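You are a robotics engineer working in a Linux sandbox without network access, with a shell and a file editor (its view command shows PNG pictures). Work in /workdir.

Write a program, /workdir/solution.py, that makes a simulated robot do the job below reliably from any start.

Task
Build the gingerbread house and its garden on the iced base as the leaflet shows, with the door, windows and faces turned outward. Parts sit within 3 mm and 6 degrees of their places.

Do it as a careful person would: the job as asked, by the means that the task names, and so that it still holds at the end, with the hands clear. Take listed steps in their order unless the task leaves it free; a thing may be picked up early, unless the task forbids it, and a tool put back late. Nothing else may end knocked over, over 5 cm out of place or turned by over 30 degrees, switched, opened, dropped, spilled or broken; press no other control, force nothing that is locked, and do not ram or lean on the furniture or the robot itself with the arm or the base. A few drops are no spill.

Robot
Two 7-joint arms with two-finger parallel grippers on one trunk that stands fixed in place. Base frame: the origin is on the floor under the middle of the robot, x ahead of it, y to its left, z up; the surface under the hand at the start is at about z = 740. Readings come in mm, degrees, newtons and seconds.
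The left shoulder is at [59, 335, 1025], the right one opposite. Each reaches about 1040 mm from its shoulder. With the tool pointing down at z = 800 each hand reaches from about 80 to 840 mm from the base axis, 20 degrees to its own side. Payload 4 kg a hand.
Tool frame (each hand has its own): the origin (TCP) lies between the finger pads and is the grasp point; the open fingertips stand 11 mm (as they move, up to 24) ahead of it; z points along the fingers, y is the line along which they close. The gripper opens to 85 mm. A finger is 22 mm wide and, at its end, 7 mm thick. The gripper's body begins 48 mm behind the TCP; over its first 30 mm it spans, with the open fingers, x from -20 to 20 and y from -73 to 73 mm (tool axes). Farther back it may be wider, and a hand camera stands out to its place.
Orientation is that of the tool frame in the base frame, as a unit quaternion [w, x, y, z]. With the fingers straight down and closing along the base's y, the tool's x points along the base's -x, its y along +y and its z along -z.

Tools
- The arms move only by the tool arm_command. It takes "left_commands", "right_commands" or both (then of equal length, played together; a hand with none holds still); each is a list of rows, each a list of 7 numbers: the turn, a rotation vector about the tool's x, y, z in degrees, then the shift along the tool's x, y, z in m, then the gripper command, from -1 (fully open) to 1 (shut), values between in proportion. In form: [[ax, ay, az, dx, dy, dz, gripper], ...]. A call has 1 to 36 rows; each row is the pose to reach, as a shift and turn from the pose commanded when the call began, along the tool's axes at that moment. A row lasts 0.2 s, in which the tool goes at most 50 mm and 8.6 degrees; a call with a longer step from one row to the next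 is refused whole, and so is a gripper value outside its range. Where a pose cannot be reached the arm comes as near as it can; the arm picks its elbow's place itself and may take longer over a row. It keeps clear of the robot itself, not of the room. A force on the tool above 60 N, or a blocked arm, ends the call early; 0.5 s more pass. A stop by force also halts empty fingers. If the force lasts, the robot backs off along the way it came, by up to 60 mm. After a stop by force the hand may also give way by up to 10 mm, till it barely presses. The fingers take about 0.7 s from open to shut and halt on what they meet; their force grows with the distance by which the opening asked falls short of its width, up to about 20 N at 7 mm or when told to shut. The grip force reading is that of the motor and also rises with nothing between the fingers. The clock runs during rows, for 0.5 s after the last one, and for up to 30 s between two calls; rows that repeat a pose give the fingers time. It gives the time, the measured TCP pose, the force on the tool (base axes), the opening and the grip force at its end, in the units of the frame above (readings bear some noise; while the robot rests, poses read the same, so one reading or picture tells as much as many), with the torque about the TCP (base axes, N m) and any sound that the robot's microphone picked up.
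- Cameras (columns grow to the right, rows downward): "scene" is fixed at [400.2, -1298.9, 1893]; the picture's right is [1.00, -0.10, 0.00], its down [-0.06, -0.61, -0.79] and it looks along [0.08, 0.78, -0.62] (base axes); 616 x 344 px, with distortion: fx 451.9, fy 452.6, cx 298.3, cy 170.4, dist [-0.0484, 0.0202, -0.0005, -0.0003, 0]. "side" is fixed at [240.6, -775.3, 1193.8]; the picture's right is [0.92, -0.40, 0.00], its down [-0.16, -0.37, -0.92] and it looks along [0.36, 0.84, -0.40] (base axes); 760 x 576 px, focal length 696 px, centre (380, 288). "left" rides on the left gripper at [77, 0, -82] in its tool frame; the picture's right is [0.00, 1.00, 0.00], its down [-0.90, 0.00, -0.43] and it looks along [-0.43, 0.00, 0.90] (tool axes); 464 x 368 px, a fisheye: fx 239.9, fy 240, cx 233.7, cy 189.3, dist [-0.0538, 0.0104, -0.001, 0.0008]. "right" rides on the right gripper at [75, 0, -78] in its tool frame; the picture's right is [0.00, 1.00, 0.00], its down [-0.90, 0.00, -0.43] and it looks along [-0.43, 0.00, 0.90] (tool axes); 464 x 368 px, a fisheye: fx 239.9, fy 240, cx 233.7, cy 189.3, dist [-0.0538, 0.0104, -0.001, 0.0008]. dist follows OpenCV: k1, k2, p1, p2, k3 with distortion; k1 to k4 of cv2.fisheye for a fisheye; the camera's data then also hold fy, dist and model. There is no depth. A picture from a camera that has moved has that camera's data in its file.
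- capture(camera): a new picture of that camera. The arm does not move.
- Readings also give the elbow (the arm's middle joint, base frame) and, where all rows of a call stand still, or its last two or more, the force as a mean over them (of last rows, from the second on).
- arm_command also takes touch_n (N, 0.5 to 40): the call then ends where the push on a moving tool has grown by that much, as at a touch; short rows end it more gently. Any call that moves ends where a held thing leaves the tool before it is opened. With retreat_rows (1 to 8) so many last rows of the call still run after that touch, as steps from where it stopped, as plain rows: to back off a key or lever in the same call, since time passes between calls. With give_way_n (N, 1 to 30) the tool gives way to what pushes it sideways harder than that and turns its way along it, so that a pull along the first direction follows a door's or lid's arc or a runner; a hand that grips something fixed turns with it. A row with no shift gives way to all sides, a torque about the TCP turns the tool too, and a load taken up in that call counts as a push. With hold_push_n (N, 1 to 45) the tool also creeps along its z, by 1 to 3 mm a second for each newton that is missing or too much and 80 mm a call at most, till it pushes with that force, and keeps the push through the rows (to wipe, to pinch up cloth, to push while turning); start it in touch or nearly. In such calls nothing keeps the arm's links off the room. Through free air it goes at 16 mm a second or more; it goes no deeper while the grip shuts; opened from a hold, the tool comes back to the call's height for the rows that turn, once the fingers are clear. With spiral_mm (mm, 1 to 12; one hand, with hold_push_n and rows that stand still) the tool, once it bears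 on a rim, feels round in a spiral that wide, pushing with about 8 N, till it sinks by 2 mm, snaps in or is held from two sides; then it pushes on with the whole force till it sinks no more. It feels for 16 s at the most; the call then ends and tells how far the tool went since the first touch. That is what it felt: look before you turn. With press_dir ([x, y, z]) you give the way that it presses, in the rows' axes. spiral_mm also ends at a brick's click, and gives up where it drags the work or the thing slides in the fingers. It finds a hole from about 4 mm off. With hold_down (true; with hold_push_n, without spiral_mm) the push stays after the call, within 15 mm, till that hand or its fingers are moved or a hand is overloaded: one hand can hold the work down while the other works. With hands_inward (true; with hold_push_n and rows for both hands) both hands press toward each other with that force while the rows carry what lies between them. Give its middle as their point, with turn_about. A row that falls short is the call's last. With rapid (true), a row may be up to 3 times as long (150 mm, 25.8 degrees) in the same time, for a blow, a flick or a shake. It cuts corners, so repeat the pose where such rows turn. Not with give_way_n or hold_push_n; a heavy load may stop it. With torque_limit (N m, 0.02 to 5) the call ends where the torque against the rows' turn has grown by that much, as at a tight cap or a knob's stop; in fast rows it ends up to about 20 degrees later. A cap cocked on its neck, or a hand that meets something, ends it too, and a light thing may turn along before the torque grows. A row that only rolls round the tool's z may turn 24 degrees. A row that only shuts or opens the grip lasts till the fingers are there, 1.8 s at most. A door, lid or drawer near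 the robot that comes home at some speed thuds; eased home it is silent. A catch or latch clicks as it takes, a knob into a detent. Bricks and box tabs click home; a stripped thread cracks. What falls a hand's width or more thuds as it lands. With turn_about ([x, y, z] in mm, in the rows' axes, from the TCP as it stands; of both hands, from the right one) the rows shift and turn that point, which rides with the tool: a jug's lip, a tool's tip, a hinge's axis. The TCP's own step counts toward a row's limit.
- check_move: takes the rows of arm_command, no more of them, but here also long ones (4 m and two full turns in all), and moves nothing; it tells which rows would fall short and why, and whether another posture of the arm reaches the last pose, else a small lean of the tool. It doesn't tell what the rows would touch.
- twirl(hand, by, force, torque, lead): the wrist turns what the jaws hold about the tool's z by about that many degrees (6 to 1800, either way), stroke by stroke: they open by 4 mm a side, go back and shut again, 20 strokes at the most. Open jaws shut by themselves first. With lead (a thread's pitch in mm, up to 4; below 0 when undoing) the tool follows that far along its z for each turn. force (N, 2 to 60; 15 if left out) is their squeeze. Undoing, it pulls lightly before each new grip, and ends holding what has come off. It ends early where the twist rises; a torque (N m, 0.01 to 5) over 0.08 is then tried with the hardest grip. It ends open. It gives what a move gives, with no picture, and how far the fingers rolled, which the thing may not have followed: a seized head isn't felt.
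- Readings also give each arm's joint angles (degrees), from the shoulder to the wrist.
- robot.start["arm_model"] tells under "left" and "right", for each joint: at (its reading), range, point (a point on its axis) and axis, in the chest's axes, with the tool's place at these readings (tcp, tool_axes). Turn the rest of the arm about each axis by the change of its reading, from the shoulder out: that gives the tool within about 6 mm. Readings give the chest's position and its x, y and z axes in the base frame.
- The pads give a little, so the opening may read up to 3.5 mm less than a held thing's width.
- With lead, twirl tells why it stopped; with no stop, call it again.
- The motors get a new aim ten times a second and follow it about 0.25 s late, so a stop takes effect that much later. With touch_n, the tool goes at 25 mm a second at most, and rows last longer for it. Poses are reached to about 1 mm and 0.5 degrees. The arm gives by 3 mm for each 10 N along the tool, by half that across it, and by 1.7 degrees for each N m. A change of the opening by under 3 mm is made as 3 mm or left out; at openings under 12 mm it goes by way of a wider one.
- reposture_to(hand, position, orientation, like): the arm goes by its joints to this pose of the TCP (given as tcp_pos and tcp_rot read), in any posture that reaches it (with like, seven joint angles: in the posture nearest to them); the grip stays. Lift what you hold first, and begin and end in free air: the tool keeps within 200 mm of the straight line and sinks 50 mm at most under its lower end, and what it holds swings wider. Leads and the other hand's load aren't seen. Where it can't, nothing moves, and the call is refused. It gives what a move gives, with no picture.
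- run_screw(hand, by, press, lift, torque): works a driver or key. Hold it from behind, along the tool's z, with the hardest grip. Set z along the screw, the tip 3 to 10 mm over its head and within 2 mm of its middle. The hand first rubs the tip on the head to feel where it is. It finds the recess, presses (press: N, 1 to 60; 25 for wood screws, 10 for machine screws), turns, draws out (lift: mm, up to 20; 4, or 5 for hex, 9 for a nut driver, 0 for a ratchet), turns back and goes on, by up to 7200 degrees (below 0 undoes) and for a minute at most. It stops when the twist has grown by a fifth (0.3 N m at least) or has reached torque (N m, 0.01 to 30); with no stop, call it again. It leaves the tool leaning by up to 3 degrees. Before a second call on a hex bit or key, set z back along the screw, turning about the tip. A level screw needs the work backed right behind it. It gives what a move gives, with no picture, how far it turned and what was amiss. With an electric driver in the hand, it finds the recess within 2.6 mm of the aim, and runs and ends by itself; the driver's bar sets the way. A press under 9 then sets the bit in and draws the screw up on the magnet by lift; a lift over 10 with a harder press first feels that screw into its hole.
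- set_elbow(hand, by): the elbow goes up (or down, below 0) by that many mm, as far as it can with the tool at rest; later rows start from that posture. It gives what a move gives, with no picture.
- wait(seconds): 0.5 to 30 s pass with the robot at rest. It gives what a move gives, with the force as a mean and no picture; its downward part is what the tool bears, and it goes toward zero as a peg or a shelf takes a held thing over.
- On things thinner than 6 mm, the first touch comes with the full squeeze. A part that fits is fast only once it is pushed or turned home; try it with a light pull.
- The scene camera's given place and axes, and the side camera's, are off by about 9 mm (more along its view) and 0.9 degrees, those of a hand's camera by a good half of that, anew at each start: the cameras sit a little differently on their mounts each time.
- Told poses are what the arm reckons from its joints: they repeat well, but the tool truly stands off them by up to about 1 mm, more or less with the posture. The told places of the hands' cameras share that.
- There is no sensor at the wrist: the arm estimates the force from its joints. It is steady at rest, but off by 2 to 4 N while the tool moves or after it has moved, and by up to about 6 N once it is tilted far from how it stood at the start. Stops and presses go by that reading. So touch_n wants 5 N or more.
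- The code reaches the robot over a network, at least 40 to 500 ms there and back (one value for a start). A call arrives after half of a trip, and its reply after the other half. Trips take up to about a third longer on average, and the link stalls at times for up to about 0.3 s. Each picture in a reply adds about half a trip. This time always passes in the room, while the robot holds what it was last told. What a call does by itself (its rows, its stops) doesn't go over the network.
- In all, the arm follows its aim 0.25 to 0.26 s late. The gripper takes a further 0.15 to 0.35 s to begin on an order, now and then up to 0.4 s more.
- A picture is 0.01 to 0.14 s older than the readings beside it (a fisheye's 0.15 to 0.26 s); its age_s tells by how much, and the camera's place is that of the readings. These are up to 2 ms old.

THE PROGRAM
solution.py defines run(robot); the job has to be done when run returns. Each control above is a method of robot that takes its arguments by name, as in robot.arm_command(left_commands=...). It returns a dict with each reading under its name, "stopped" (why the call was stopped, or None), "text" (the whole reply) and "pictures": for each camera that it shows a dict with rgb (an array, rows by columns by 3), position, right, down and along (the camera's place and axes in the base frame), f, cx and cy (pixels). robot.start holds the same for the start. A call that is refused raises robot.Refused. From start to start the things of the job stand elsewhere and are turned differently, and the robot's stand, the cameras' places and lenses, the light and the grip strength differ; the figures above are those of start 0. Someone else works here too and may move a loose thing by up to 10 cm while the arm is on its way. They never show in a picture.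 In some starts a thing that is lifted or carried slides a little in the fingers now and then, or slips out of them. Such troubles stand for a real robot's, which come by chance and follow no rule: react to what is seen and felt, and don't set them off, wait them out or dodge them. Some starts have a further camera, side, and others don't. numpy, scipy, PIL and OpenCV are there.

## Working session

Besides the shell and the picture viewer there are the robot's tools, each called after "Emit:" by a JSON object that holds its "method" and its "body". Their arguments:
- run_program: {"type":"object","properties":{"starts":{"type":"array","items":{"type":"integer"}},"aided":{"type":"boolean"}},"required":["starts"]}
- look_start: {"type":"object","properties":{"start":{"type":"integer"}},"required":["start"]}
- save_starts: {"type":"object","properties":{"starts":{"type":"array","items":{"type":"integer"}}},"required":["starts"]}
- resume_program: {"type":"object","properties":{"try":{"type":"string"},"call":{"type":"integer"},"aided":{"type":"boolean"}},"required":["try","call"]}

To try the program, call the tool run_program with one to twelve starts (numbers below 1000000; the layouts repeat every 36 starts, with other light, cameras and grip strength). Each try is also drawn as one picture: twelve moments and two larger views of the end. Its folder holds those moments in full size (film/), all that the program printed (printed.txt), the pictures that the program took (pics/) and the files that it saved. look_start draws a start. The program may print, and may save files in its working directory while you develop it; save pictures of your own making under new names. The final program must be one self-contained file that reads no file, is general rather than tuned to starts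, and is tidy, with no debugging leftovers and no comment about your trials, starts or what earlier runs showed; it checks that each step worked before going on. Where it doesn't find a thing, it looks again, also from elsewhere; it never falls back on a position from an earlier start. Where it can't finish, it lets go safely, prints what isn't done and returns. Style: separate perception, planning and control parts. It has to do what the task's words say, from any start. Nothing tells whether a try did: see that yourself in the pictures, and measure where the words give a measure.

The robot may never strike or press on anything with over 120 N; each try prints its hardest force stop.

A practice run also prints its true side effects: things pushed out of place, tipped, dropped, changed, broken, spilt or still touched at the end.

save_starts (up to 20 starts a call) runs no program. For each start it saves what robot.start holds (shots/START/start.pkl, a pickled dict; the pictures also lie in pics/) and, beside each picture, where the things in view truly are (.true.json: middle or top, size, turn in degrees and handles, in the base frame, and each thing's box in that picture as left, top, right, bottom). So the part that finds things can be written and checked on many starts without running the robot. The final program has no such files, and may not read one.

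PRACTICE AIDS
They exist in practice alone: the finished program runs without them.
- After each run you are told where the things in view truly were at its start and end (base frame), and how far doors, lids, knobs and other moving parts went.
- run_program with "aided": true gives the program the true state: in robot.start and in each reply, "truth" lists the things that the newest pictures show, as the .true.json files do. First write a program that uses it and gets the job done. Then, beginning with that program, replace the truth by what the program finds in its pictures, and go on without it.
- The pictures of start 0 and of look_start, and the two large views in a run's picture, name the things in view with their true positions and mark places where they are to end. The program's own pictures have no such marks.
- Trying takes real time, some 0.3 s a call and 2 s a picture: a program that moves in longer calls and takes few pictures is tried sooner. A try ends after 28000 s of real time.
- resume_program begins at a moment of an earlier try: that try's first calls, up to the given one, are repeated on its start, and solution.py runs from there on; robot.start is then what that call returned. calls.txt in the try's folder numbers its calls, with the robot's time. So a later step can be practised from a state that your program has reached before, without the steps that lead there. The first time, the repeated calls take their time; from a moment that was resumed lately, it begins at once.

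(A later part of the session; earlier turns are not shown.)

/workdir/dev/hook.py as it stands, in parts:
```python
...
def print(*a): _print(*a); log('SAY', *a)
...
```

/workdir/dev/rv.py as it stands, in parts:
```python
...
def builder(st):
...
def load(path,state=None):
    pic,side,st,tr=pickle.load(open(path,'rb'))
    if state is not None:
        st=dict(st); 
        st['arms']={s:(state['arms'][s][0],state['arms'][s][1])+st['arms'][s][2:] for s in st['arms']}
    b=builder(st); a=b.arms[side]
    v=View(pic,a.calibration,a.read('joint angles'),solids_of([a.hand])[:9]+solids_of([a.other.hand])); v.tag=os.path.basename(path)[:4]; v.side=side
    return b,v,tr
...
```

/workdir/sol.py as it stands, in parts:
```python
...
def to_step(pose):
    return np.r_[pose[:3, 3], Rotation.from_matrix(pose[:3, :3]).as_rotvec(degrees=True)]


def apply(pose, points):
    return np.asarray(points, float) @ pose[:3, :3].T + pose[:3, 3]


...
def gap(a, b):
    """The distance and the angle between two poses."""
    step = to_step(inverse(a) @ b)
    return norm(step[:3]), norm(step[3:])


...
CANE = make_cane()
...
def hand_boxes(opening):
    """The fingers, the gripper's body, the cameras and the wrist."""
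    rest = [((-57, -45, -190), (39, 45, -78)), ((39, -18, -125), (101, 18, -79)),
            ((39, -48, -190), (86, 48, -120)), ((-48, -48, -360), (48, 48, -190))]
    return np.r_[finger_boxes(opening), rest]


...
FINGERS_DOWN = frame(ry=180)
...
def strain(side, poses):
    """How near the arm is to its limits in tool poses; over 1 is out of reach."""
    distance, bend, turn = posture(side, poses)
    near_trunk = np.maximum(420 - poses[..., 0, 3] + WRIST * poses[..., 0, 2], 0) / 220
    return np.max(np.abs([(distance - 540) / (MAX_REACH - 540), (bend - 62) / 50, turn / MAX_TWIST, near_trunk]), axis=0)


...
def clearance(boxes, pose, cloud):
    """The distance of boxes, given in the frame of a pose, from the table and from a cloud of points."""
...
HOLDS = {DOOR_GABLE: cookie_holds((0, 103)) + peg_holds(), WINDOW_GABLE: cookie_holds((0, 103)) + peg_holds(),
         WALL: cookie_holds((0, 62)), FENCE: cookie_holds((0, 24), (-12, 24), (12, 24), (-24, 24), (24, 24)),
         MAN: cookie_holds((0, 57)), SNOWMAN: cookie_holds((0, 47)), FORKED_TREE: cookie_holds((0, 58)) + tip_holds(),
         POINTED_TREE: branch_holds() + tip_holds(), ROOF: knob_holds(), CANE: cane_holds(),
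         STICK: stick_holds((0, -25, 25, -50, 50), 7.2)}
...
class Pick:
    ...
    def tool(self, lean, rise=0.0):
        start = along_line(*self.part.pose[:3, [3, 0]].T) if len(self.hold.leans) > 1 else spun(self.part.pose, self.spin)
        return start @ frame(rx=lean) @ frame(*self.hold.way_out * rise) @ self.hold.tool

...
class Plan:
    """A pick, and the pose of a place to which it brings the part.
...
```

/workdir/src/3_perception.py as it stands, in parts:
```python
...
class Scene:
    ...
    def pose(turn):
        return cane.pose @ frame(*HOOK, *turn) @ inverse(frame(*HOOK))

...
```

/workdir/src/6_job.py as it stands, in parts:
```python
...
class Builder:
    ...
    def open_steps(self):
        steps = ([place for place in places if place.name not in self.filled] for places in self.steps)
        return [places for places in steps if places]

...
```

```bash
cd /workdir && cat > dev/t93.py <<'EOF'
from dev.rv import *
b=builder(pickle.load(open('runs/061_start108/end.pkl','rb')))
place=b.open_steps()[0][0]; part=b.scene['front cane']
def show():
    for h in HOLDS[CANE]:
        pk=type('P',(),dict(hold=h,cost=0,side='right'))(); pl=Plan(pk,place,place.poses[0]); s=to_step(h.tool@FINGERS_DOWN).round()
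        if pl.cost==np.inf: continue
        T=b.base.pose@pl.tools
        cl=sorted((min(clearance(hand_boxes(h.loose),t,apply(x.pose,x.model.cloud)) for t in T),x.name) for x in b.scene if x.parent is b.base)[:2]
        if strain('right',T).max()<1.1: print(s,pl.cost,'%.2f'%strain('right',T).max(),[(round(c,1),n) for c,n in cl])
show(); print()
for places in b.steps:
    for p in places:
        if p.name in b.filled and p.model is not CANE:
            t=b.scene[b.filled[p.name]]; t.local=min(p.poses,key=lambda g:gap(g,t.local)[1])
show()
EOF
python -m dev.t93 | sed -e 's/np.float64//g' -e 's/  */ /g' | cut -c1-140
```

```text
[10. -0. 69. 0. -0. 90.] 0.0 0.45 [(0.2, 'gingerbread man'), (14.2, 'peppermint stick')]
[10. 2. 67. -9. 9. 90.] 0.0 0.32 [(0.0, 'gingerbread man'), (0.0, 'peppermint stick')]
[10. -2. 67. 9. -9. 90.] 0.0 0.71 [(0.2, 'gingerbread man'), (20.0, 'door gable')]
[ 10. 5. 65. -19. 19. 89.] 2.0 0.62 [(0.0, 'first roof'), (0.0, 'gingerbread man')]
[ 10. -5. 65. 19. 19. -89.] 2.0 0.97 [(0.0, 'gingerbread man'), (20.0, 'door gable')]
[ 10. -5. 65. 19. -19. 89.] 0.0 0.97 [(0.0, 'gingerbread man'), (20.0, 'door gable')]
[ 10. 7. 63. -27. 27. 87.] 2.0 0.79 [(0.0, 'door gable'), (0.0, 'first roof')]
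[10. -6. 69. 0. -0. 90.] 0.0 0.47 [(0.2, 'gingerbread man'), (15.8, 'peppermint stick')]
[10. -4. 67. -9. 9. 90.] 0.0 0.31 [(0.2, 'gingerbread man'), (3.4, 'peppermint stick')]
[10. -8. 67. 9. -9. 90.] 0.0 0.74 [(0.2, 'gingerbread man'), (20.0, 'door gable')]
[ 10. -1. 65. -19. 19. 89.] 0.0 0.62 [(0.0, 'door gable'), (0.0, 'first roof')]
[ 10. -11. 65. 19. 19. -89.] 2.0 0.99 [(0.4, 'gingerbread man'), (20.0, 'door gable')]
[ 10. -11. 65. 19. -19. 89.] 0.0 1.00 [(0.4, 'gingerbread man'), (20.0, 'door gable')]
[ 10. 1. 63. -27. 27. 87.] 2.0 0.79 [(0.0, 'door gable'), (0.0, 'first roof')]
[10. 6. 69. 0. -0. 90.] 0.0 0.42 [(0.2, 'gingerbread man'), (8.2, 'peppermint stick')]
[10. 8. 67. -9. 9. 90.] 0.0 0.33 [(0.0, 'first roof'), (0.0, 'gingerbread man')]
[10. 4. 67. 9. -9. 90.] 0.0 0.68 [(0.0, 'gingerbread man'), (18.8, 'first roof')]
[ 10. 11. 65. -19. 19. 89.] 2.0 0.63 [(0.0, 'first roof'), (0.0, 'gingerbread man')]
[ 10. 1. 65. 19. 19. -89.] 2.0 0.94 [(0.0, 'gingerbread man'), (17.5, 'first roof')]
[ 10. 1. 65. 19. -19. 89.] 0.0 0.94 [(0.0, 'gingerbread man'), (18.9, 'first roof')]
[ 10. 13. 63. -27. 27. 87.] 2.0 0.79 [(0.0, 'door gable'), (0.0, 'first roof')]

[10. -0. 69. 0. -0. 90.] 0.0 0.45 [(0.6, 'gingerbread man'), (15.0, 'first roof')]
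[10. 2. 67. -9. 9. 90.] 0.0 0.32 [(0.0, 'first roof'), (0.0, 'gingerbread man')]
[10. -2. 67. 9. -9. 90.] 0.0 0.71 [(0.0, 'gingerbread man'), (20.0, 'door gable')]
[ 10. 5. 65. -19. 19. 89.] 2.0 0.62 [(0.0, 'first roof'), (0.0, 'gingerbread man')]
[ 10. -5. 65. 19. 19. -89.] 2.0 0.97 [(0.0, 'gingerbread man'), (20.0, 'door gable')]
[ 10. -5. 65. 19. -19. 89.] 0.0 0.97 [(0.0, 'gingerbread man'), (20.0, 'door gable')]
[ 10. 7. 63. -27. 27. 87.] 2.0 0.79 [(0.0, 'door gable'), (0.0, 'first roof')]
[10. -6. 69. 0. -0. 90.] 0.0 0.47 [(0.6, 'gingerbread man'), (15.8, 'peppermint stick')]
[10. -4. 67. -9. 9. 90.] 0.0 0.31 [(0.6, 'gingerbread man'), (2.7, 'peppermint stick')]
[10. -8. 67. 9. -9. 90.] 0.0 0.74 [(0.6, 'gingerbread man'), (20.0, 'door gable')]
[ 10. -1. 65. -19. 19. 89.] 0.0 0.62 [(0.0, 'door gable'), (0.0, 'first roof')]
[ 10. -11. 65. 19. 19. -89.] 2.0 0.99 [(0.6, 'gingerbread man'), (20.0, 'door gable')]
[ 10. -11. 65. 19. -19. 89.] 0.0 1.00 [(0.6, 'gingerbread man'), (20.0, 'door gable')]
[ 10. 1. 63. -27. 27. 87.] 2.0 0.79 [(0.0, 'door gable'), (0.0, 'first roof')]
[10. 6. 69. 0. -0. 90.] 0.0 0.42 [(0.6, 'gingerbread man'), (9.0, 'first roof')]
[10. 8. 67. -9. 9. 90.] 0.0 0.33 [(0.0, 'first roof'), (0.0, 'gingerbread man')]
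[10. 4. 67. 9. -9. 90.] 0.0 0.68 [(0.0, 'gingerbread man'), (18.8, 'first roof')]
[ 10. 11. 65. -19. 19. 89.] 2.0 0.63 [(0.0, 'first roof'), (0.0, 'gingerbread man')]
[ 10. 1. 65. 19. 19. -89.] 2.0 0.94 [(0.0, 'gingerbread man'), (18.2, 'first roof')]
[ 10. 1. 65. 19. -19. 89.] 0.0 0.94 [(0.0, 'gingerbread man'), (19.5, 'first roof')]
[ 10. 13. 63. -27. 27. 87.] 2.0 0.79 [(0.0, 'door gable'), (0.0, 'first roof')]
```

```bash
cd /workdir; wc -l src/*; cat src/6_job.py
```

```text
   280 src/1_geometry.py
   178 src/2_kit.py
   589 src/3_perception.py
   572 src/4_planning.py
   161 src/5_control.py
   406 src/6_job.py
  2186 total
# =====================================================================================
# The job
# =====================================================================================

NOWHERE = frame(x=-5000)
NUDGES = [(0, 0), (0, 0), (1.8, 0), (-1.8, 0), (0, 1.4), (0, -1.4)]
CALIBRATION_VIEWS = [(160, 130), (70, 65), (130, 0), (70, -65), (110, -130)]
LOOKOUTS = [(500, 210), (680, 100), (420, 400), (680, 380), (380, 60), (810, 280)]


def persist(action, tries):
    """Does an action, and again after each setback."""
    for _ in range(tries):
        try:
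            return action()
        except Setback as setback:
            reason = str(setback)
            print("Setback: %s." % reason)
    raise Trouble(reason)


class Builder:
    def __init__(self, robot):
        readings = dict(robot.start)
        self.arms = {side: Arm(robot, side, readings) for side in SHOULDERS}
        self.arms["left"].other, self.arms["right"].other = self.arms["right"], self.arms["left"]
        self.scene, self.steps, self.filled = Scene(), leaflet_steps(), {}
        self.origin = None, None    # where the part in the hand came from
        self.misplaced = None       # a part and its place, while it is being set again
        self.base = self.scene.add(Thing("base", BASE, NOWHERE))
        for name, contents in RACK_CONTENTS.items():
            rack = self.scene.add(Thing(name, RACK, NOWHERE))
            for entry in contents:
                self.scene.add(Thing(*entry, rack))
        for name, model in (("first roof", ROOF), ("second roof", ROOF), ("leaflet", LEAFLET)):
            self.scene.add(Thing(name, model, NOWHERE))
        self.stick = self.scene.add(Thing("peppermint stick", STICK, NOWHERE))

    # ---- Looking

    def use(self, side):
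        """Gives one arm, with the other out of its way."""
        arm = self.arms[side]
        self.park(arm.other)
        if arm.read("joint angles")[1] < 0 and not arm.load:
            self.park(arm)
        return arm

    def park(self, arm):
        spot = np.array([440.0, 620.0 * arm.sign, 1070.0])
        if norm(arm.pose[:3, 3] - spot) > 30:
            arm.travel(tool_pose(arm.side, spot, -UP, np.clip(arm.twist, -140, 140)), self.scene)
        if not arm.load:
            arm.reset_posture()

    def look_at(self, side, target, distance, twist_angle=None, tilt=(0.0, 0.0, 0.0)):
        arm = self.use(side)
        twist_angle = np.clip(arm.twist, -140, 140) if twist_angle is None else twist_angle
        arm.travel(gaze(side, target, distance, twist_angle, tilt), self.scene, None if arm.load else 85.0)
        return arm.look()

    def look_around(self, near):
        """Pictures of the whole table, one by one, beginning near a point."""
        spots = [np.array([x, y * sign, TABLE_Z]) for x, y in LOOKOUTS for sign in (1, -1)]
        for spot in sorted(spots, key=lambda spot: norm(spot - near)):
            yield self.look_at("left" if spot[1] > 0 else "right", spot, 260, 0.0 if spot[0] > 750 else None)

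    def search(self, thing):
        """Finds a thing that lies on the table."""
        if thing is not self.stick and thing.model not in FOOTPRINTS:
            raise Trouble("the %s has fallen over" % thing.name)
        for view in self.look_around(thing.pose[:3, 3]):
            if self.spot_stick([view]) if thing is self.stick else locate(self.scene, [view], thing):
                return
        raise Trouble("the %s was not found" % thing.name)

    def search_if_lost(self, thing):
        if not in_work_area(thing.pose[:3, 3]):
            self.search(thing)

    def spot_stick(self, views):
        pose = (find_trapped_stick if lies_on_stick(self.base) else find_stick)(self.scene, views)
        if pose is not None:
            same_way = pose[:3, 0] @ self.stick.pose[:3, 0] > 0
            self.stick.put(pose if same_way else along_line(pose[:3, 3], -pose[:3, 0]), None)
        return pose is not None

    def raise_hands(self):
        for arm in sorted(self.arms.values(), key=lambda arm: arm.sign * arm.pose[1, 3]):
            arm.travel(tool_pose(arm.side, np.array([500.0, 210.0 * arm.sign, 1160.0]), -UP, 145.0 * arm.sign), self.scene)

    def survey(self):
        """Finds all things from high above, then works out the errors of arms and cameras at the base."""
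        self.raise_hands()
        overviews = [arm.look() for arm in self.arms.values()]
        things = [thing for thing in self.scene if thing.model in FOOTPRINTS]
        for thing in [thing for thing in things if not locate(self.scene, overviews, thing)]:
            self.search(thing)
        views = [self.look_at(side, self.base.pose[:3, 3], distance, angle * self.arms[side].sign, 0.25 * direction(90 + 144 * k))
                 for side in ("right", "left") for k, (distance, angle) in enumerate(CALIBRATION_VIEWS)]
        before = [(arm.calibration, arm.calibration.values) for arm in self.arms.values()]
        calibrate(views + overviews, self.scene, False)
        if min(calibrate(views + overviews, self.scene, not lies_on_stick(self.base))[:len(views)]) < 0.5:
            for calibration, values in before:
                calibration.values = values
            raise Setback("the base could not be measured")
        for thing in things[1:]:
            locate(self.scene, overviews, thing)
            thing.put(on_table(thing.model, thing.pose), None)
        self.stick.put(NOWHERE, None)
        self.spot_stick(views + overviews)

    def anchor_base(self):
        """Measures the base anew after it has moved."""
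        self.search(self.base)
        side = min(self.arms, key=lambda side: self.arms[side].load is not None)
        views = [self.look_at(side, self.base.pose[:3, 3], 190, angle) for angle in (-70, 70)]
        if not confirm(self.scene, views, self.base):
            raise Setback("the base does not keep still")

    def sight(self, view, part):
        """Refits a part that is to be picked up. Tells whether it was seen."""
        if part is self.stick:
            return self.spot_stick([view])
        support = part.parent or part
        if support is not self.base and not confirm(self.scene, [view], support):
            return False
        if part.parent:
            sigma = IN_HOLE if part.model is CANE else IN_SLOT if support is self.base else IN_RACK
            fit = self.scene.fit([view], part, sigma, (12, 6, 3, 2))
            part.correct(fit.change)
            return fit.score > 0.3
        return True

    # ---- Handling

    def pick(self, pick):
        """Takes hold of a part."""
        arm, part, hold = self.use(pick.side), pick.part, pick.hold
        tip = np.array([0.0, 0.0, fingertip(hold.wide)])

        def above(rise):
            tool = pick.tool(pick.lean, rise)
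            return within_reach(arm.side, tool, apply(tool, tip))

        expected = part.pose
        arm.travel(above(55), self.scene, pick.opening(pick.lean))
        if not self.sight(arm.look(), part):
            self.search(part.parent or part)
            raise Setback("the %s was not in its place" % part.name)
        if max(gap(expected, part.pose)) > 12:
            raise Setback("the %s has moved" % part.name)
        if pick.opening(pick.lean) > arm.asked + 3:
            arm.grip(pick.opening(pick.lean))
        arm.follow([above(40)], 15)
        if arm.follow([above(rise) for rise in (25, 15, 0)], 3.5, touch_n=TOUCH):
            arm.follow([above(rise) for rise in (15, 25, 55)], 10)
            raise Setback("the hand touched something at the %s" % part.name)
        if arm.asked > hold.wide + 3:
            arm.grip(hold.wide)
        if not arm.grasp(hold):
            arm.follow([above(rise) for rise in (15, 25, 55)], 10)
            raise Setback("the hand missed the %s" % part.name)
        error = to_step(inverse(arm.pose) @ pick.tool(pick.lean)) * (1, 0, 1, 0, 1, 0)
        self.origin = part.parent, part.local
        part.parent, part.local, arm.load = arm, from_step(error) @ inverse(hold.tool), part

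    def seat(self, plan, support):
        """Where the held part is let go."""
        return (support.pose if support else np.eye(4)) @ plan.goal @ plan.place.release

    def watch(self, plan, support):
        """Measures the held part and what it goes into, with the hand's own camera. False if the base is not there."""
        arm, part = self.arms[plan.pick.side], plan.pick.part
        view = arm.look()
        if support is self.base and not register(self.scene, view):
            return False
        if plan.pick.hold.by_faces:
            part.correct(self.scene.fit([view], part, SIDEWAYS, (6, 3, 2), arm.pose @ frame(z=12)).change)
            measure_edge_on(self.scene, view, part, arm.pose, SLIPS)
        else:
            measure_in_hand(self.scene, view, part, arm.pose)
        if part.model is CANE and support is self.base:
            measure_stem(self.scene, view, part)
        return True

    def line_up(self, plan, support):
        """Holds the part over its place and measures both, again if they were far from where they were thought to be."""
        arm, part = self.arms[plan.pick.side], plan.pick.part
        for _ in range(4):
            hover = self.seat(plan, support) @ plan.hover
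            if max(gap(part.pose, hover)) > 12:
                self.use(arm.side).travel(hover @ inverse(part.local), self.scene)
            else:
                arm.follow([hover @ inverse(part.local)], 5)
            if not self.watch(plan, support):
                self.anchor_base()
            elif gap(part.pose, self.seat(plan, support) @ plan.hover)[0] < 4:
                return

    def went_in(self, plan, goal):
        """Tells whether the held part is well into its place. One that missed has slid up between the fingers."""
        arm, part, seen = self.arms[plan.pick.side], plan.pick.part, True
        if plan.pick.hold.by_faces:
            measure_edge_on(self.scene, arm.look(), part, arm.pose, RISES)
        elif part.model is not STICK:
            seen = measure_rise(self.scene, arm.look(), part)
        return (inverse(goal) @ part.pose)[2, 3] < (0.6 if seen else 0.25) * min(plan.place.depth, TAB_DEPTH)

    def put(self, plan, support):
        """Brings the held part to its place and lets go once it is in."""
        arm, part, place = self.arms[plan.pick.side], plan.pick.part, plan.place
        for nudge in NUDGES:
            self.line_up(plan, support)
            goal, held = self.seat(plan, support) @ frame(*nudge), part.local
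            arm.follow([goal @ plan.over(place.depth + rise) @ inverse(held) for rise in (HOVER, 3)], 5)
            way = [(goal @ plan.over(rise) - part.pose)[:3, 3] for rise in (place.entry + 1, 0)]
            arm.shift(way, 2.5, touch_n=TOUCH)
            stop = (inverse(goal) @ part.pose)[2, 3]
            if self.went_in(plan, goal):
                return self.let_go(plan.pick, support)
            part.local = held @ frame(z=np.clip(max(place.entry, TAB_DEPTH) + 2 - stop, 0, (inverse(held) @ part.local)[2, 3]))
            arm.shift([goal[:3, 2] * (place.depth + HOVER - (inverse(goal) @ part.pose)[2, 3])], 5)
        raise Setback("the %s does not go in" % part.name)

    def let_go(self, pick, support):
        arm = self.arms[pick.side]
        away = arm.unload(support).pose[:3, :3] @ pick.hold.way_out
        arm.grip(pick.hold.loose)
        back = shifted(arm.pose, away * 50)
        arm.follow([shifted(arm.pose, away * 25), within_reach(arm.side, back, back[:3, 3])], 10)

    def spin(self, cane, angle):
        """Turns a cane in its hole."""
        pick, support = spinning_pick(self.scene, cane, angle), cane.parent
        if pick is None:
            raise Setback("the %s cannot be turned" % cane.name)
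        self.pick(pick)
        self.arms[pick.side].follow([spun(cane.pose, part) @ inverse(cane.local) for part in np.linspace(0, angle, 13)[1:]], 5)
        self.let_go(pick, support)

    def carry(self, plan, support):
        """Takes a part to a place, or back to where it was if that fails."""
        arm, part = self.arms[plan.pick.side], plan.pick.part
        try:
            if plan.pick.spin:
                self.spin(part, plan.pick.spin)
                plan.pick.spin = 0
            self.pick(plan.pick)
            arm.carry_off(self.seat(plan, support) @ plan.hover @ inverse(part.local), self.scene)
            self.put(plan, support)
        except Dropped:
            self.search(part)
            raise
        except Trouble:
            origin, local = self.origin
            with contextlib.suppress(Trouble):
                if arm.load:
                    self.put(Plan(plan.pick, Place("old place", part.model, [local]), local), origin)
            if arm.load:
                self.set_down(arm)
                raise Trouble("the %s had to be laid aside" % part.name) from None
            raise

    def set_down(self, arm):
        """Lowers a part that can go nowhere onto a free spot of the table, or else onto what lies under it."""
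        def drop():
            return UP * (TABLE_Z - apply(arm.load.pose, arm.load.model.cloud)[:, 2].min())

        with contextlib.suppress(Trouble):
            across = (parking_places(self.scene, np.zeros(3))[0].poses[0] - arm.load.pose)[:3, 3] * (1, 1, 0)
            arm.travel(shifted(arm.pose, across + drop() + UP * 25), self.scene)
        with contextlib.suppress(Trouble):
            if arm.load:
                arm.shift([drop()], 3.5, touch_n=TOUCH)
                arm.unload(None)
            arm.grip(arm.opening + 12)
            arm.shift([UP * 40], 8)

    def check(self, plan):
        """Tells whether a part that was let go sits in its place; None if it cannot be seen."""
        arm, part, before = self.use(plan.pick.side), plan.pick.part, self.base.pose
        part.put(before @ plan.goal, self.base)
        verdict, goal = None, plan.goal @ frame(*part.model.middle)
        for pose in itertools.islice(viewpoints(self.scene, arm.side, arm.twist, part), 3):
            arm.travel(pose, self.scene, 85.0)
            view = arm.look()
            if register(self.scene, view) and measure(self.scene, view, part, ROD_LET_GO.get(part.model, LET_GO)):
                error = to_step(inverse(goal) @ part.local @ frame(*part.model.middle))
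                verdict = bool(np.less((norm(error[:2]), norm(error[3:])), plan.place.slack).all() and -4 < error[2] < 2.5)
                if verdict or part.model in ROD_LET_GO:
                    break
        if max(gap(before, self.base.pose)) < 3:      # so small a change is the arm's error rather than the base's
            self.base.put(before, None)
        return verdict

    def turn_true(self, plan):
        """Turns a cane that has been set until its hook points the right way."""
        for _ in range(3):
            angle = heading(plan.goal @ inverse(plan.pick.part.local))
            if abs(angle) < 2.5:
                break
            with contextlib.suppress(Setback):
                self.spin(plan.pick.part, angle)
            self.check(plan)

    def move_base(self, move):
        """Moves the base over the table and measures it anew."""
        if move is None:
            raise Trouble("the base cannot be moved")
        hands, before = [(self.arms[side], tool) for side, tool in move.tools.items()], self.base.pose
        arm, line = self.use(hands[0][0].side), unit(move.shift)
        if len(hands) == 2:
            self.park(arm)
        for hand, tool in hands:
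            above = shifted(tool, UP * 40)
            hand.travel(within_reach(hand.side, above, above[:3, 3]), self.scene, 85.0)
        if register(self.scene, arm.look()) and max(gap(before, self.base.pose)) < 3:
            if not any(hand.follow([shifted(tool, UP * 20), tool], 4, touch_n=TOUCH) for hand, tool in hands):
                if len(hands) == 2:
                    arm.heave(move.shift)
                else:
                    arm.shift([move.shift + line * Move.GAP], 5, touch_n=2 * TOUCH)
                self.base.put(shifted(before, line * ((arm.pose - hands[0][1])[:3, 3] @ line - Move.GAP)), None)
            for hand, tool in hands:
                back = 6 * unit((tool - before)[:3, 3] * (1, 1, 0)) * (len(hands) == 1)
                hand.shift([back, back + UP * 25], 6)
        persist(self.anchor_base if self.filled else self.survey, 3)

    # ---- The steps

    def level_base(self):
        """Gets the stick from under the base, if it lies there."""
        poses = []
        for _ in range(12):
            if not lies_on_stick(self.base):
                return
            poses.append(self.base.pose)
            self.move_base(move := baring_move(self.scene, poses))
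            if len(move.tools) == 1:
                poses.clear()
        raise Trouble("the stick cannot be got from under the base")

    def make_room(self):
        """Moves the stick out of the way, and the base to where all its places are within reach."""
        for _ in range(5):
            with contextlib.suppress(Trouble):      # a stick that cannot be seen yet is not in the way
                self.search_if_lost(self.stick)
            push = reaching_push(self.scene, self.steps, [self.stick])
            shift = push.shift if push else np.zeros(3)
            if min(stick_margins(self.scene, shift)) < STICK_ROOM:
                if plan := parking_plan(self.scene, shift, picks_for(self.scene, self.stick)):
                    self.carry(plan, None)
                elif stick_margins(self.scene, shift)[2] < 30:
                    push = freeing_push(self.scene)
            if push is None:
                return
            self.move_base(push)

    def best_plan(self, parts, places):
        plans = step_plans(self.scene, parts, places, self.base.pose)
        return pair_up(plans, self.base.pose)[0][1] or pair_up(plans, self.base.pose, 1.035)[0][1]

    def fill_next(self):
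        """Fills one of the places of the first step that is not done."""
        places, used = self.open_steps()[0], self.filled.values()
        parts = [thing for thing in self.scene if thing.model is places[0].model and thing.name not in used]
        self.search_if_lost(parts[0])
        plan = self.best_plan(*self.misplaced or (parts, places))
        if plan is None:
            if push := reaching_push(self.scene, self.open_steps()):
                self.move_base(push)
            raise Setback("the %s is out of reach" % places[0].name)
        self.carry(plan, self.base)
        verdict, pair = self.check(plan), ([plan.pick.part], [plan.place])
        if verdict and plan.place.model is CANE:
            self.turn_true(plan)
        if verdict is False and plan.place.model is not STICK and not self.misplaced and self.best_plan(*pair):
            self.misplaced = pair
            raise Setback("the %s does not sit in its place" % plan.place.name)
        if verdict is None and plan.pick.part.model not in ROD_LET_GO:
            raise Trouble("the %s is not seen in its place" % plan.place.name)
        if not verdict:
            print("The %s could not be confirmed in its place." % plan.place.name)
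        self.filled[plan.place.name], self.misplaced = plan.pick.part.name, None

    def open_steps(self):
        steps = ([place for place in places if place.name not in self.filled] for places in self.steps)
        return [places for places in steps if places]

    def build(self):
        try:
            persist(self.survey, 3)
            persist(self.level_base, 6)
            persist(self.make_room, 5)
            while self.open_steps():
                persist(self.fill_next, 6)
        except Trouble as trouble:
            missing = [place.name for places in self.open_steps() for place in places]
            print("Stopped: %s. Not done: %s." % (trouble, ", ".join(missing)))
        with contextlib.suppress(Trouble):
            self.raise_hands()


def run(robot):
    Builder(robot).build()
```

```bash
cd /workdir; cat src/2_kit.py src/5_control.py
```

```text
# =====================================================================================
# The kit and the gripper
# =====================================================================================

TABLE_Z = 740.0
BASE_SIZE, RACK_SIZE, ROOF_SIZE = (300.0, 220.0, 16.0), (200.0, 190.0, 18.0), (104.0, 160.0, 7.0)
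LEAFLET_FOOT = (380.0, 50.0, 0.0)
STICK_LENGTH, STICK_RADIUS = 150.0, 5.0
TAB_DEPTH = 12.0
APEX, PITCH = 121.6, 40.0
HOOK = (10.0, 0.0, 50.0)    # the centre of a cane's bend
STANDING = frame(rx=90)     # a standing cookie: x across, z up, its iced face toward -y


def tab(half):
    return [(half - 1.5, -TAB_DEPTH), (half, 1.5 - TAB_DEPTH), (half, 0)]


def on_slope(down, out):
    c, s = direction(PITCH)[:2]
    return down * c + out * s, APEX - down * s + out * c


def cookie(half_outline, icing=Features(), colour=BROWN):
    plate = Prism(mirrored(half_outline), -3.5, 3.5, colour, STANDING)
    return Model([plate], plate.features(3.0, ANY & ~colour & ~RED) + icing.moved(STANDING))


def piping(lines, height):
    return sum((marks(line, height, LINE, PALE, BROWN) for line in lines), Features())


def slab(size, colour):
    """A board with rounded corners and its origin in the middle of its top."""
    x, y, radius = size[0] / 2 - 5, size[1] / 2 - 5, 5
    return Prism(mirrored(arc(x, -y, radius, -90, 0, 3) + arc(x, y, radius, 0, 90, 3)), -size[2], 0, colour)


def rod(start, end, radius, colour):
    axis = unit(np.subtract(end, start))
    side = unit(np.cross([0.3, 1.0, 0.1], axis))
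    place = make_pose(np.c_[side, np.cross(axis, side), axis], start)
    return Prism(circle(0, 0, radius, 12), 0, norm(np.subtract(end, start)), colour, place)


def make_base():
    """The base, and a model of its slots alone."""
    slots = [(HOUSE_X, y, 63.4) for y in GABLE_Y] + [(x, y, 31.2) for x, y in GARDEN_SLOTS.values()]
    outlines = [rectangle(x, y, length, 10.3) for x, y, length in slots]
    outlines += [circle(x, CANE_Y, 5.55, 12) for x in CANE_X]
    cake, icing = slab(BASE_SIZE, BROWN), Prism(rectangle(0, 0, BASE_SIZE[0] - 20, BASE_SIZE[1] - 20), -1, 0.05, WHITE)
    mouths = [Prism(rectangle(x, y, length + 3, 13), 0, 0.1, BROWN) for x, y, length in slots]
    rim, edges = cake.features(7.0, PALE), sum((marks(o, 0, EDGE, BROWN, PALE, True, 3.5) for o in outlines), Features())
    return Model([cake, icing] + mouths, edges + rim[rim.vectors[:, 0, 2] < -1]), Model([icing], edges)


def make_leaflet():
    """It leans back toward +y. The origin is the middle of the strip of table under its foot."""
    width, depth = LEAFLET_FOOT[:2]
    sheet = Prism(rectangle(0, 150, width, 300), -0.2, 0, WHITE, frame(y=-depth / 2, rx=58.5))
    foot = marks([(-width / 2, 110), (-width / 2, 0), (width / 2, 0), (width / 2, 110)], 0, EDGE, PALE, GREY, spacing=5.0)
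    return Model([sheet], foot.moved(sheet.place))


def make_rack():
    board = slab(RACK_SIZE, TAN)
    return Model([board], board.features(7.0, PALE))


def make_roof():
    """Origin under the knob; x runs from the ridge to the eave and y along the ridge."""
    plate = Prism(rectangle(0, 0, *ROOF_SIZE[:2]), 0, 7, BROWN)
    knob = Prism(circle(0, 0, 9.6), 7, 24, RED)
    rows = {-46: range(-7, 8, 2), -26: (-2, 0, 2), -6: (-7, -5, -3, 3, 5, 7), 16.5: range(-6, 7, 2), 38: range(-7, 8, 2)}
    scallops = [arc(x, 9.5 * k, 9.5, -60, 60, 4) for x, places in rows.items() for k in places]
    holes = [marks(rectangle(-21, y, 20.2, 9.2), 7, EDGE, PALE, BROWN, True) for y in (-50, 50)]
    features = plate.features(6.0, PALE | TAN) + knob.features(6.0, BROWN, False) + piping(scallops, 7.6)
    return Model([plate, knob], sum(holes, features))


def make_cane():
    """Origin where the stem enters its hole; the hook points along x. Only the hook's stripes are always alike."""
    rounded_tip = (0, 2 - TAB_DEPTH)
    path = [(x, 0, z) for x, z in [rounded_tip, (0, HOOK[2])] + arc(HOOK[0], HOOK[2], 10.7, 160, -20, 10)]
    colours = [RED | PALE] + [RED, RED, PALE, PALE] * 3
    rods, features = [rod(a, b, 3.9, colour) for a, b, colour in zip(path, path[1:], colours)], Features()
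    for piece in rods[1:]:
        features += piece.features(1.5, ~RED if piece.colour == RED else BROWN | TAN, False)
    for k, angle in enumerate(range(140, 0, -40)):
        joint = frame(*HOOK, ry=-angle) @ frame(10.7)
        features += Features([(3.9 * d, np.cross(UP, d), UP * (-1) ** (k + 1), d, d) for d in map(direction, range(0, 360, 15))],
                             [(EDGE, RED, PALE | DARK)] * 24).moved(joint)
    return Model(rods, features)


def make_stick():
    """Origin in its middle; it lies along x."""
    body = rod((-STICK_LENGTH / 2, 0, 0), (STICK_LENGTH / 2, 0, 0), STICK_RADIUS, RED | PALE)
    return Model([body], body.features(4.0, BROWN))


# Where the parts go, in the frame of the base, whose garden lies toward -y
HOUSE_X, GABLE_Y = -30.0, (-15.0, 85.0)
CANE_X, CANE_Y = (-58.0, -14.0), -80.0
GARDEN_SLOTS = {"gingerbread man": (40.0, -72.0), "snowman": (105.0, -35.0), "forked tree": (105.0, 50.0),
                "left fence": (-108.0, -92.0), "right fence": (108.0, -92.0)}

GABLE_OUTLINE = (tab(30) + [(66, 0), (66, 66.2), (55.7, 74.8), (54.35, 72), (54.35, 36), (45.65, 36), (45.65, 72),
                            (44.2, 76), (44.2, 84.5)]
                 + [on_slope(*p) for p in ((40, 0), (40, 9), (38, 12), (24, 12), (22, 9), (22, 0), (0, 0))])
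TREE_SIDE = [(33, 0), (33, 13), (17.5, 35), (26, 35), (13.5, 57), (20.5, 57)]
WINDOW_BARS = [line for s in (-1, 1) for k in (-1, 0, 1)
               for line in ([(21 * s + 12 * k, 22), (21 * s + 12 * k, 46)], [(11 * s, 34 + 14 * k), (31 * s, 34 + 14 * k)])]
FENCE_BARS = [[(x, 4), (x, 26)] for x in (-25.5, -8.5, 8.5, 25.5)] + [[(-29, z), (29, z)] for z in (9.5, 19.5)]

BASE, SLOTS = make_base()
LEAFLET = make_leaflet()
RACK = make_rack()
ROOF = make_roof()
CANE = make_cane()
STICK = make_stick()
DOOR_GABLE = cookie(GABLE_OUTLINE, marks([(15, 7)] + arc(0, 35.5, 15, 0, 180, 9) + [(-15, 7)], 4, EDGE, RED, ANY & ~RED))
WINDOW_GABLE = cookie(GABLE_OUTLINE)
WALL = cookie([(43.7, 0), (45.65, 3), (45.65, 38), (54.35, 38), (54.35, 3), (56.3, 0), (68, 0), (68, 74)],
              piping(WINDOW_BARS, 4))
FENCE = cookie(tab(14) + [(34, 0), (34, 25.5), (25.5, 35), (17, 25.5), (8.5, 35), (0, 25.5)], piping(FENCE_BARS, 4))
MAN = cookie(tab(14) + [(17.3, 6), (16, 11), (10.7, 19.5), (10.7, 34)] + arc(19, 40, 6, -90, 90, 5)
             + arc(0, 57, 12, -66, 90, 7))
SNOWMAN = cookie(tab(14) + arc(0, 17, 20, -45, 66, 7) + arc(0, 46, 13, -45, 90, 6),
                 marks(arc(0, 17, 18.3, -45, 225, 16), 3.8, EDGE, PALE, BROWN | TAN))
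FORKED_TREE = cookie(tab(14) + TREE_SIDE + [(10.5, 76), (5.8, 76), (4.35, 73), (4.35, 40)], colour=BROWN | GREEN)
POINTED_TREE = cookie([(0, 42), (4.35, 42), (4.35, 3), (5.8, 0)] + TREE_SIDE + [(0, 96)], colour=BROWN | GREEN)

# What stands in each rack: name, model and pose in the rack's frame, whose front lies toward -y
RACK_CONTENTS = {
    "wall rack": [("window gable", WINDOW_GABLE, frame(-12.5, 72)), ("door gable", DOOR_GABLE, frame(-12.5, 24)),
                  ("rear wall", WALL, frame(-12.5, -24, -TAB_DEPTH)), ("front wall", WALL, frame(-12.5, -72, -TAB_DEPTH))],
    "garden rack": [("forked tree", FORKED_TREE, frame(-52, 65)), ("pointed tree", POINTED_TREE, frame(52, 65, -TAB_DEPTH)),
                    ("gingerbread man", MAN, frame(-70, 0)), ("snowman", SNOWMAN, frame(4, 0)),
                    ("first fence", FENCE, frame(-52, -65)), ("second fence", FENCE, frame(52, -65)),
                    ("front cane", CANE, frame(72.6, -20, ry=5.5)), ("rear cane", CANE, frame(72.6, 20, ry=5.5))]}


def on_table(model, pose):
    """The pose in which a thing rests level on the table there."""
    return frame(*pose[:2, 3], TABLE_Z - model.bounds[0, 2], rz=heading(pose))


CAMERA = np.array([76.0, 0.0, -80.0])       # in the tool frame


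def fingertip(opening):
    """How far the fingertips stand ahead of the TCP."""
    return math.sqrt(57.0 ** 2 - (opening / 2 - 5) ** 2) - 32.6


def finger_boxes(opening):
    """Boxes (lowest and highest corner, in the tool frame) around the fingers and their links."""
    h, t = opening / 2, fingertip(opening)
    finger = [(11, h, h + 7.5, t - 38, t), (11, h, h + 14, t - 43, t - 6), (14, h, min(h + 33, 74), t - 54, t - 42),
              (17, min(h, 15), min(h + 46, 74), t - 70, t - 54)]
    boxes = [((-x, a, z0), (x, b, z1)) for x, y0, y1, z0, z1 in finger for a, b in ((y0, y1), (-y1, -y0))]
    span = 66 + opening / 10
    return np.array(boxes + [((-20, -span, -88), (20, span, -46))])


def hand_boxes(opening):
    """The fingers, the gripper's body, the cameras and the wrist."""
    rest = [((-57, -45, -190), (39, 45, -78)), ((39, -18, -125), (101, 18, -79)),
            ((39, -48, -190), (86, 48, -120)), ((-48, -48, -360), (48, 48, -190))]
    return np.r_[finger_boxes(opening), rest]


@functools.cache
def hand_model(opening):
    return Model([Prism(rectangle(*(a + b)[:2] / 2, *(b - a)[:2]), a[2], b[2], DARK) for a, b in hand_boxes(opening)], Features())


# =====================================================================================
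# Control
# =====================================================================================

TOUCH, SQUEEZE = 7.0, 25.0     # N
USUAL_POSTURE = (15.0, 25.0, -20.0, 80.0, 10.0, 80.0)


class Setback(Trouble):
    """A step did not work, but may at another try."""


class Dropped(Setback):
    """A part has left the fingers."""


class Arm:
    """One arm with its gripper and camera. Poses are true ones, that is, corrected by the calibration."""

    def __init__(self, robot, side, readings):
        self.robot, self.side, self.readings = robot, side, readings
        self.sign = 1 if side == "left" else -1
        chest = make_pose(np.transpose(readings["chest axes"]), readings["chest position"])
        self.calibration = Calibration(readings["arm_model"][side], chest)
        self.aim, self.asked, self.load, self.other = self.told, 85.0, None, None

    def read(self, name):
        return self.readings["%s_%s" % (self.side, name)]

    @property
    def told(self):
        return make_pose(Rotation.from_quat(np.roll(self.read("tcp_rot"), -1)).as_matrix(), self.read("tcp_pos"))

    @property
    def pose(self):
        return self.calibration.bend(self.calibration.joint_axes(self.read("joint angles"))) @ self.told

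    @property
    def opening(self):
        return self.read("gripper_width")

    @property
    def hand(self):
        return Thing("hand", hand_model(round(self.opening)), self.pose)

    @property
    def twist(self):
        angle = twist(self.side, self.told)
        return angle + 360 * round((self.sign * self.read("joint angles")[6] - angle) / 360)

    def rows(self, steps):
        return {self.side + "_commands": [[*map(float, step[3:]), *map(float, step[:3] / 1000), 1 - 2 * self.asked / 85]
                                          for step in steps]}

    def send(self, steps, **options):
        """One call with these steps from the pose last commanded. Gives why it was stopped, if it was."""
        try:
            self.readings.update(self.robot.arm_command(**self.rows(steps), **options))
        except self.robot.Refused as refusal:
            raise Setback("a move was refused: %s" % refusal) from None
        stopped = self.readings["stopped"]
        self.aim = self.told if stopped else self.aim @ from_step(steps[-1])
        if self.load and self.read("finger_force") < (1.0 if "left the tool" in (stopped or "") else 0.4):
            raise Dropped("the %s slipped out of the hand" % self.unload(None).name)
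        return stopped

    def unload(self, support):
        part, self.load = self.load, None
        part.put(part.pose, support)
        return part

    def follow(self, poses, stride=42.0, **options):
        """Moves through poses, by at most 'stride' in a row. Gives why it was stopped, if it was."""
        back = self.told @ inverse(self.pose)
        path = even_steps([self.aim] + [back @ pose for pose in poses], stride, 7.8)
        path.append(path[-1])
        while path:
            steps = (to_step(inverse(self.aim) @ pose) for pose in path[:36])
            steps = list(itertools.takewhile(lambda step: norm(step[3:]) < 165, steps))
            path = path[len(steps):]
            if self.send(steps, **options):
                return self.readings["stopped"]
        # The commanded pose is not told; it is tracked, and drawn toward the measured one.
        miss = to_step(inverse(self.aim) @ self.told)
        self.aim = self.aim @ from_step(miss * (1.0 if norm(miss) > 4 else 0.3))
        return None

    def shift(self, shifts, stride, **options):
        """Moves by shifts from where the tool is. It is not turned, so it keeps its direction exactly."""
        start = make_pose((self.pose @ inverse(self.told) @ self.aim)[:3, :3], self.pose[:3, 3])
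        return self.follow([shifted(start, shift) for shift in shifts], stride, **options)

    def surroundings(self, scene):
        """What a route has to know: the openings, the load and the points to keep clear of."""
        cloud = np.r_[scene.cloud(without=[self.load]), apply(self.other.pose, self.other.hand.model.cloud)]
        return (self.opening, self.asked), self.load, cloud

    def go(self, way):
        if stopped := self.follow(way, 28.0 if self.load else 42.0):
            raise Setback("the %s arm was stopped: %s" % (self.side, stopped))

    def travel(self, pose, scene, opening=None):
        """Goes to a pose on a way that clears the things of the scene."""
        self.asked = self.asked if opening is None else opening
        for _ in range(2):
            self.go(route(self.side, self.pose, self.twist, pose, *self.surroundings(scene)))
            if max(gap(self.pose, pose)) < 3:
                return
        raise Setback("the %s arm falls short" % self.side)

    def carry_off(self, pose, scene):
        """Lifts the load off what it rests on, and takes it to a pose of the hand."""
        rise = self.load.pose[:3, 2] * (TAB_DEPTH + 3)
        planner = low_route if self.load.model in (ROOF, STICK) else route
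        way = planner(self.side, shifted(self.pose, rise), self.twist, pose, *self.surroundings(scene))
        self.shift([rise], 6)
        self.go(way)

    def shift_both(self, own, others, **options):
        """One call in which this hand and the other go through shifts together."""
        own, others = ([np.r_[shift @ arm.aim[:3, :3], 0, 0, 0] for shift in shifts]
                       for arm, shifts in ((self, own), (self.other, others)))
        self.send(own, **self.other.rows(others), **options)
        self.aim, self.other.aim = self.told, self.other.told

    def heave(self, shift):
        """Squeezes what lies between this hand and the other, lifts it a little, moves it, sets it down and lets go."""
        way = [pose[:3, 3] for pose in even_steps([frame(*point) for point in (0 * UP, 12 * UP, shift + 12 * UP, shift)], 10, 8)]
        way = [np.zeros(3)] * 10 + way + way[-1:]
        self.shift_both(way, way, hold_push_n=SQUEEZE, hands_inward=True)
        apart = np.outer((5, 10, 15, 15), unit((self.pose - self.other.pose)[:3, 3] * (1, 1, 0)))
        self.shift_both(apart, -apart)

    def reset_posture(self):
        """Brings an elbow that has swung inward or over the shoulder back to the outside. The hand must be in free air."""
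        angles = self.read("joint angles")
        if angles[1] < 5 or angles[2] > 30:
            with contextlib.suppress(self.robot.Refused):
                self.readings.update(self.robot.reposture_to(hand=self.side, position=self.read("tcp_pos"), orientation=self.read("tcp_rot"),
                                                             like=[*USUAL_POSTURE, angles[6]]))
            self.aim = self.told

    def grip(self, opening):
        self.asked = opening
        self.send([np.zeros(6)] * 2)

    def grasp(self, hold):
        """Closes the fingers gently; where they stop short, again from wide open. Tells whether they hold something."""
        for attempt in range(5):
            self.grip(hold.squeezed - 0.07 * attempt)
            if self.read("finger_force") > 1.7 and self.opening > hold.width - 4:
                return True
            self.grip(hold.wide)
        return False

    def look(self):
        picture = self.robot.capture(camera=self.side)["pictures"][self.side]
        fingers = solids_of([self.hand])[:len(finger_boxes(0))]
        return View(picture, self.calibration, self.read("joint angles"), fingers + solids_of([self.other.hand]))
```

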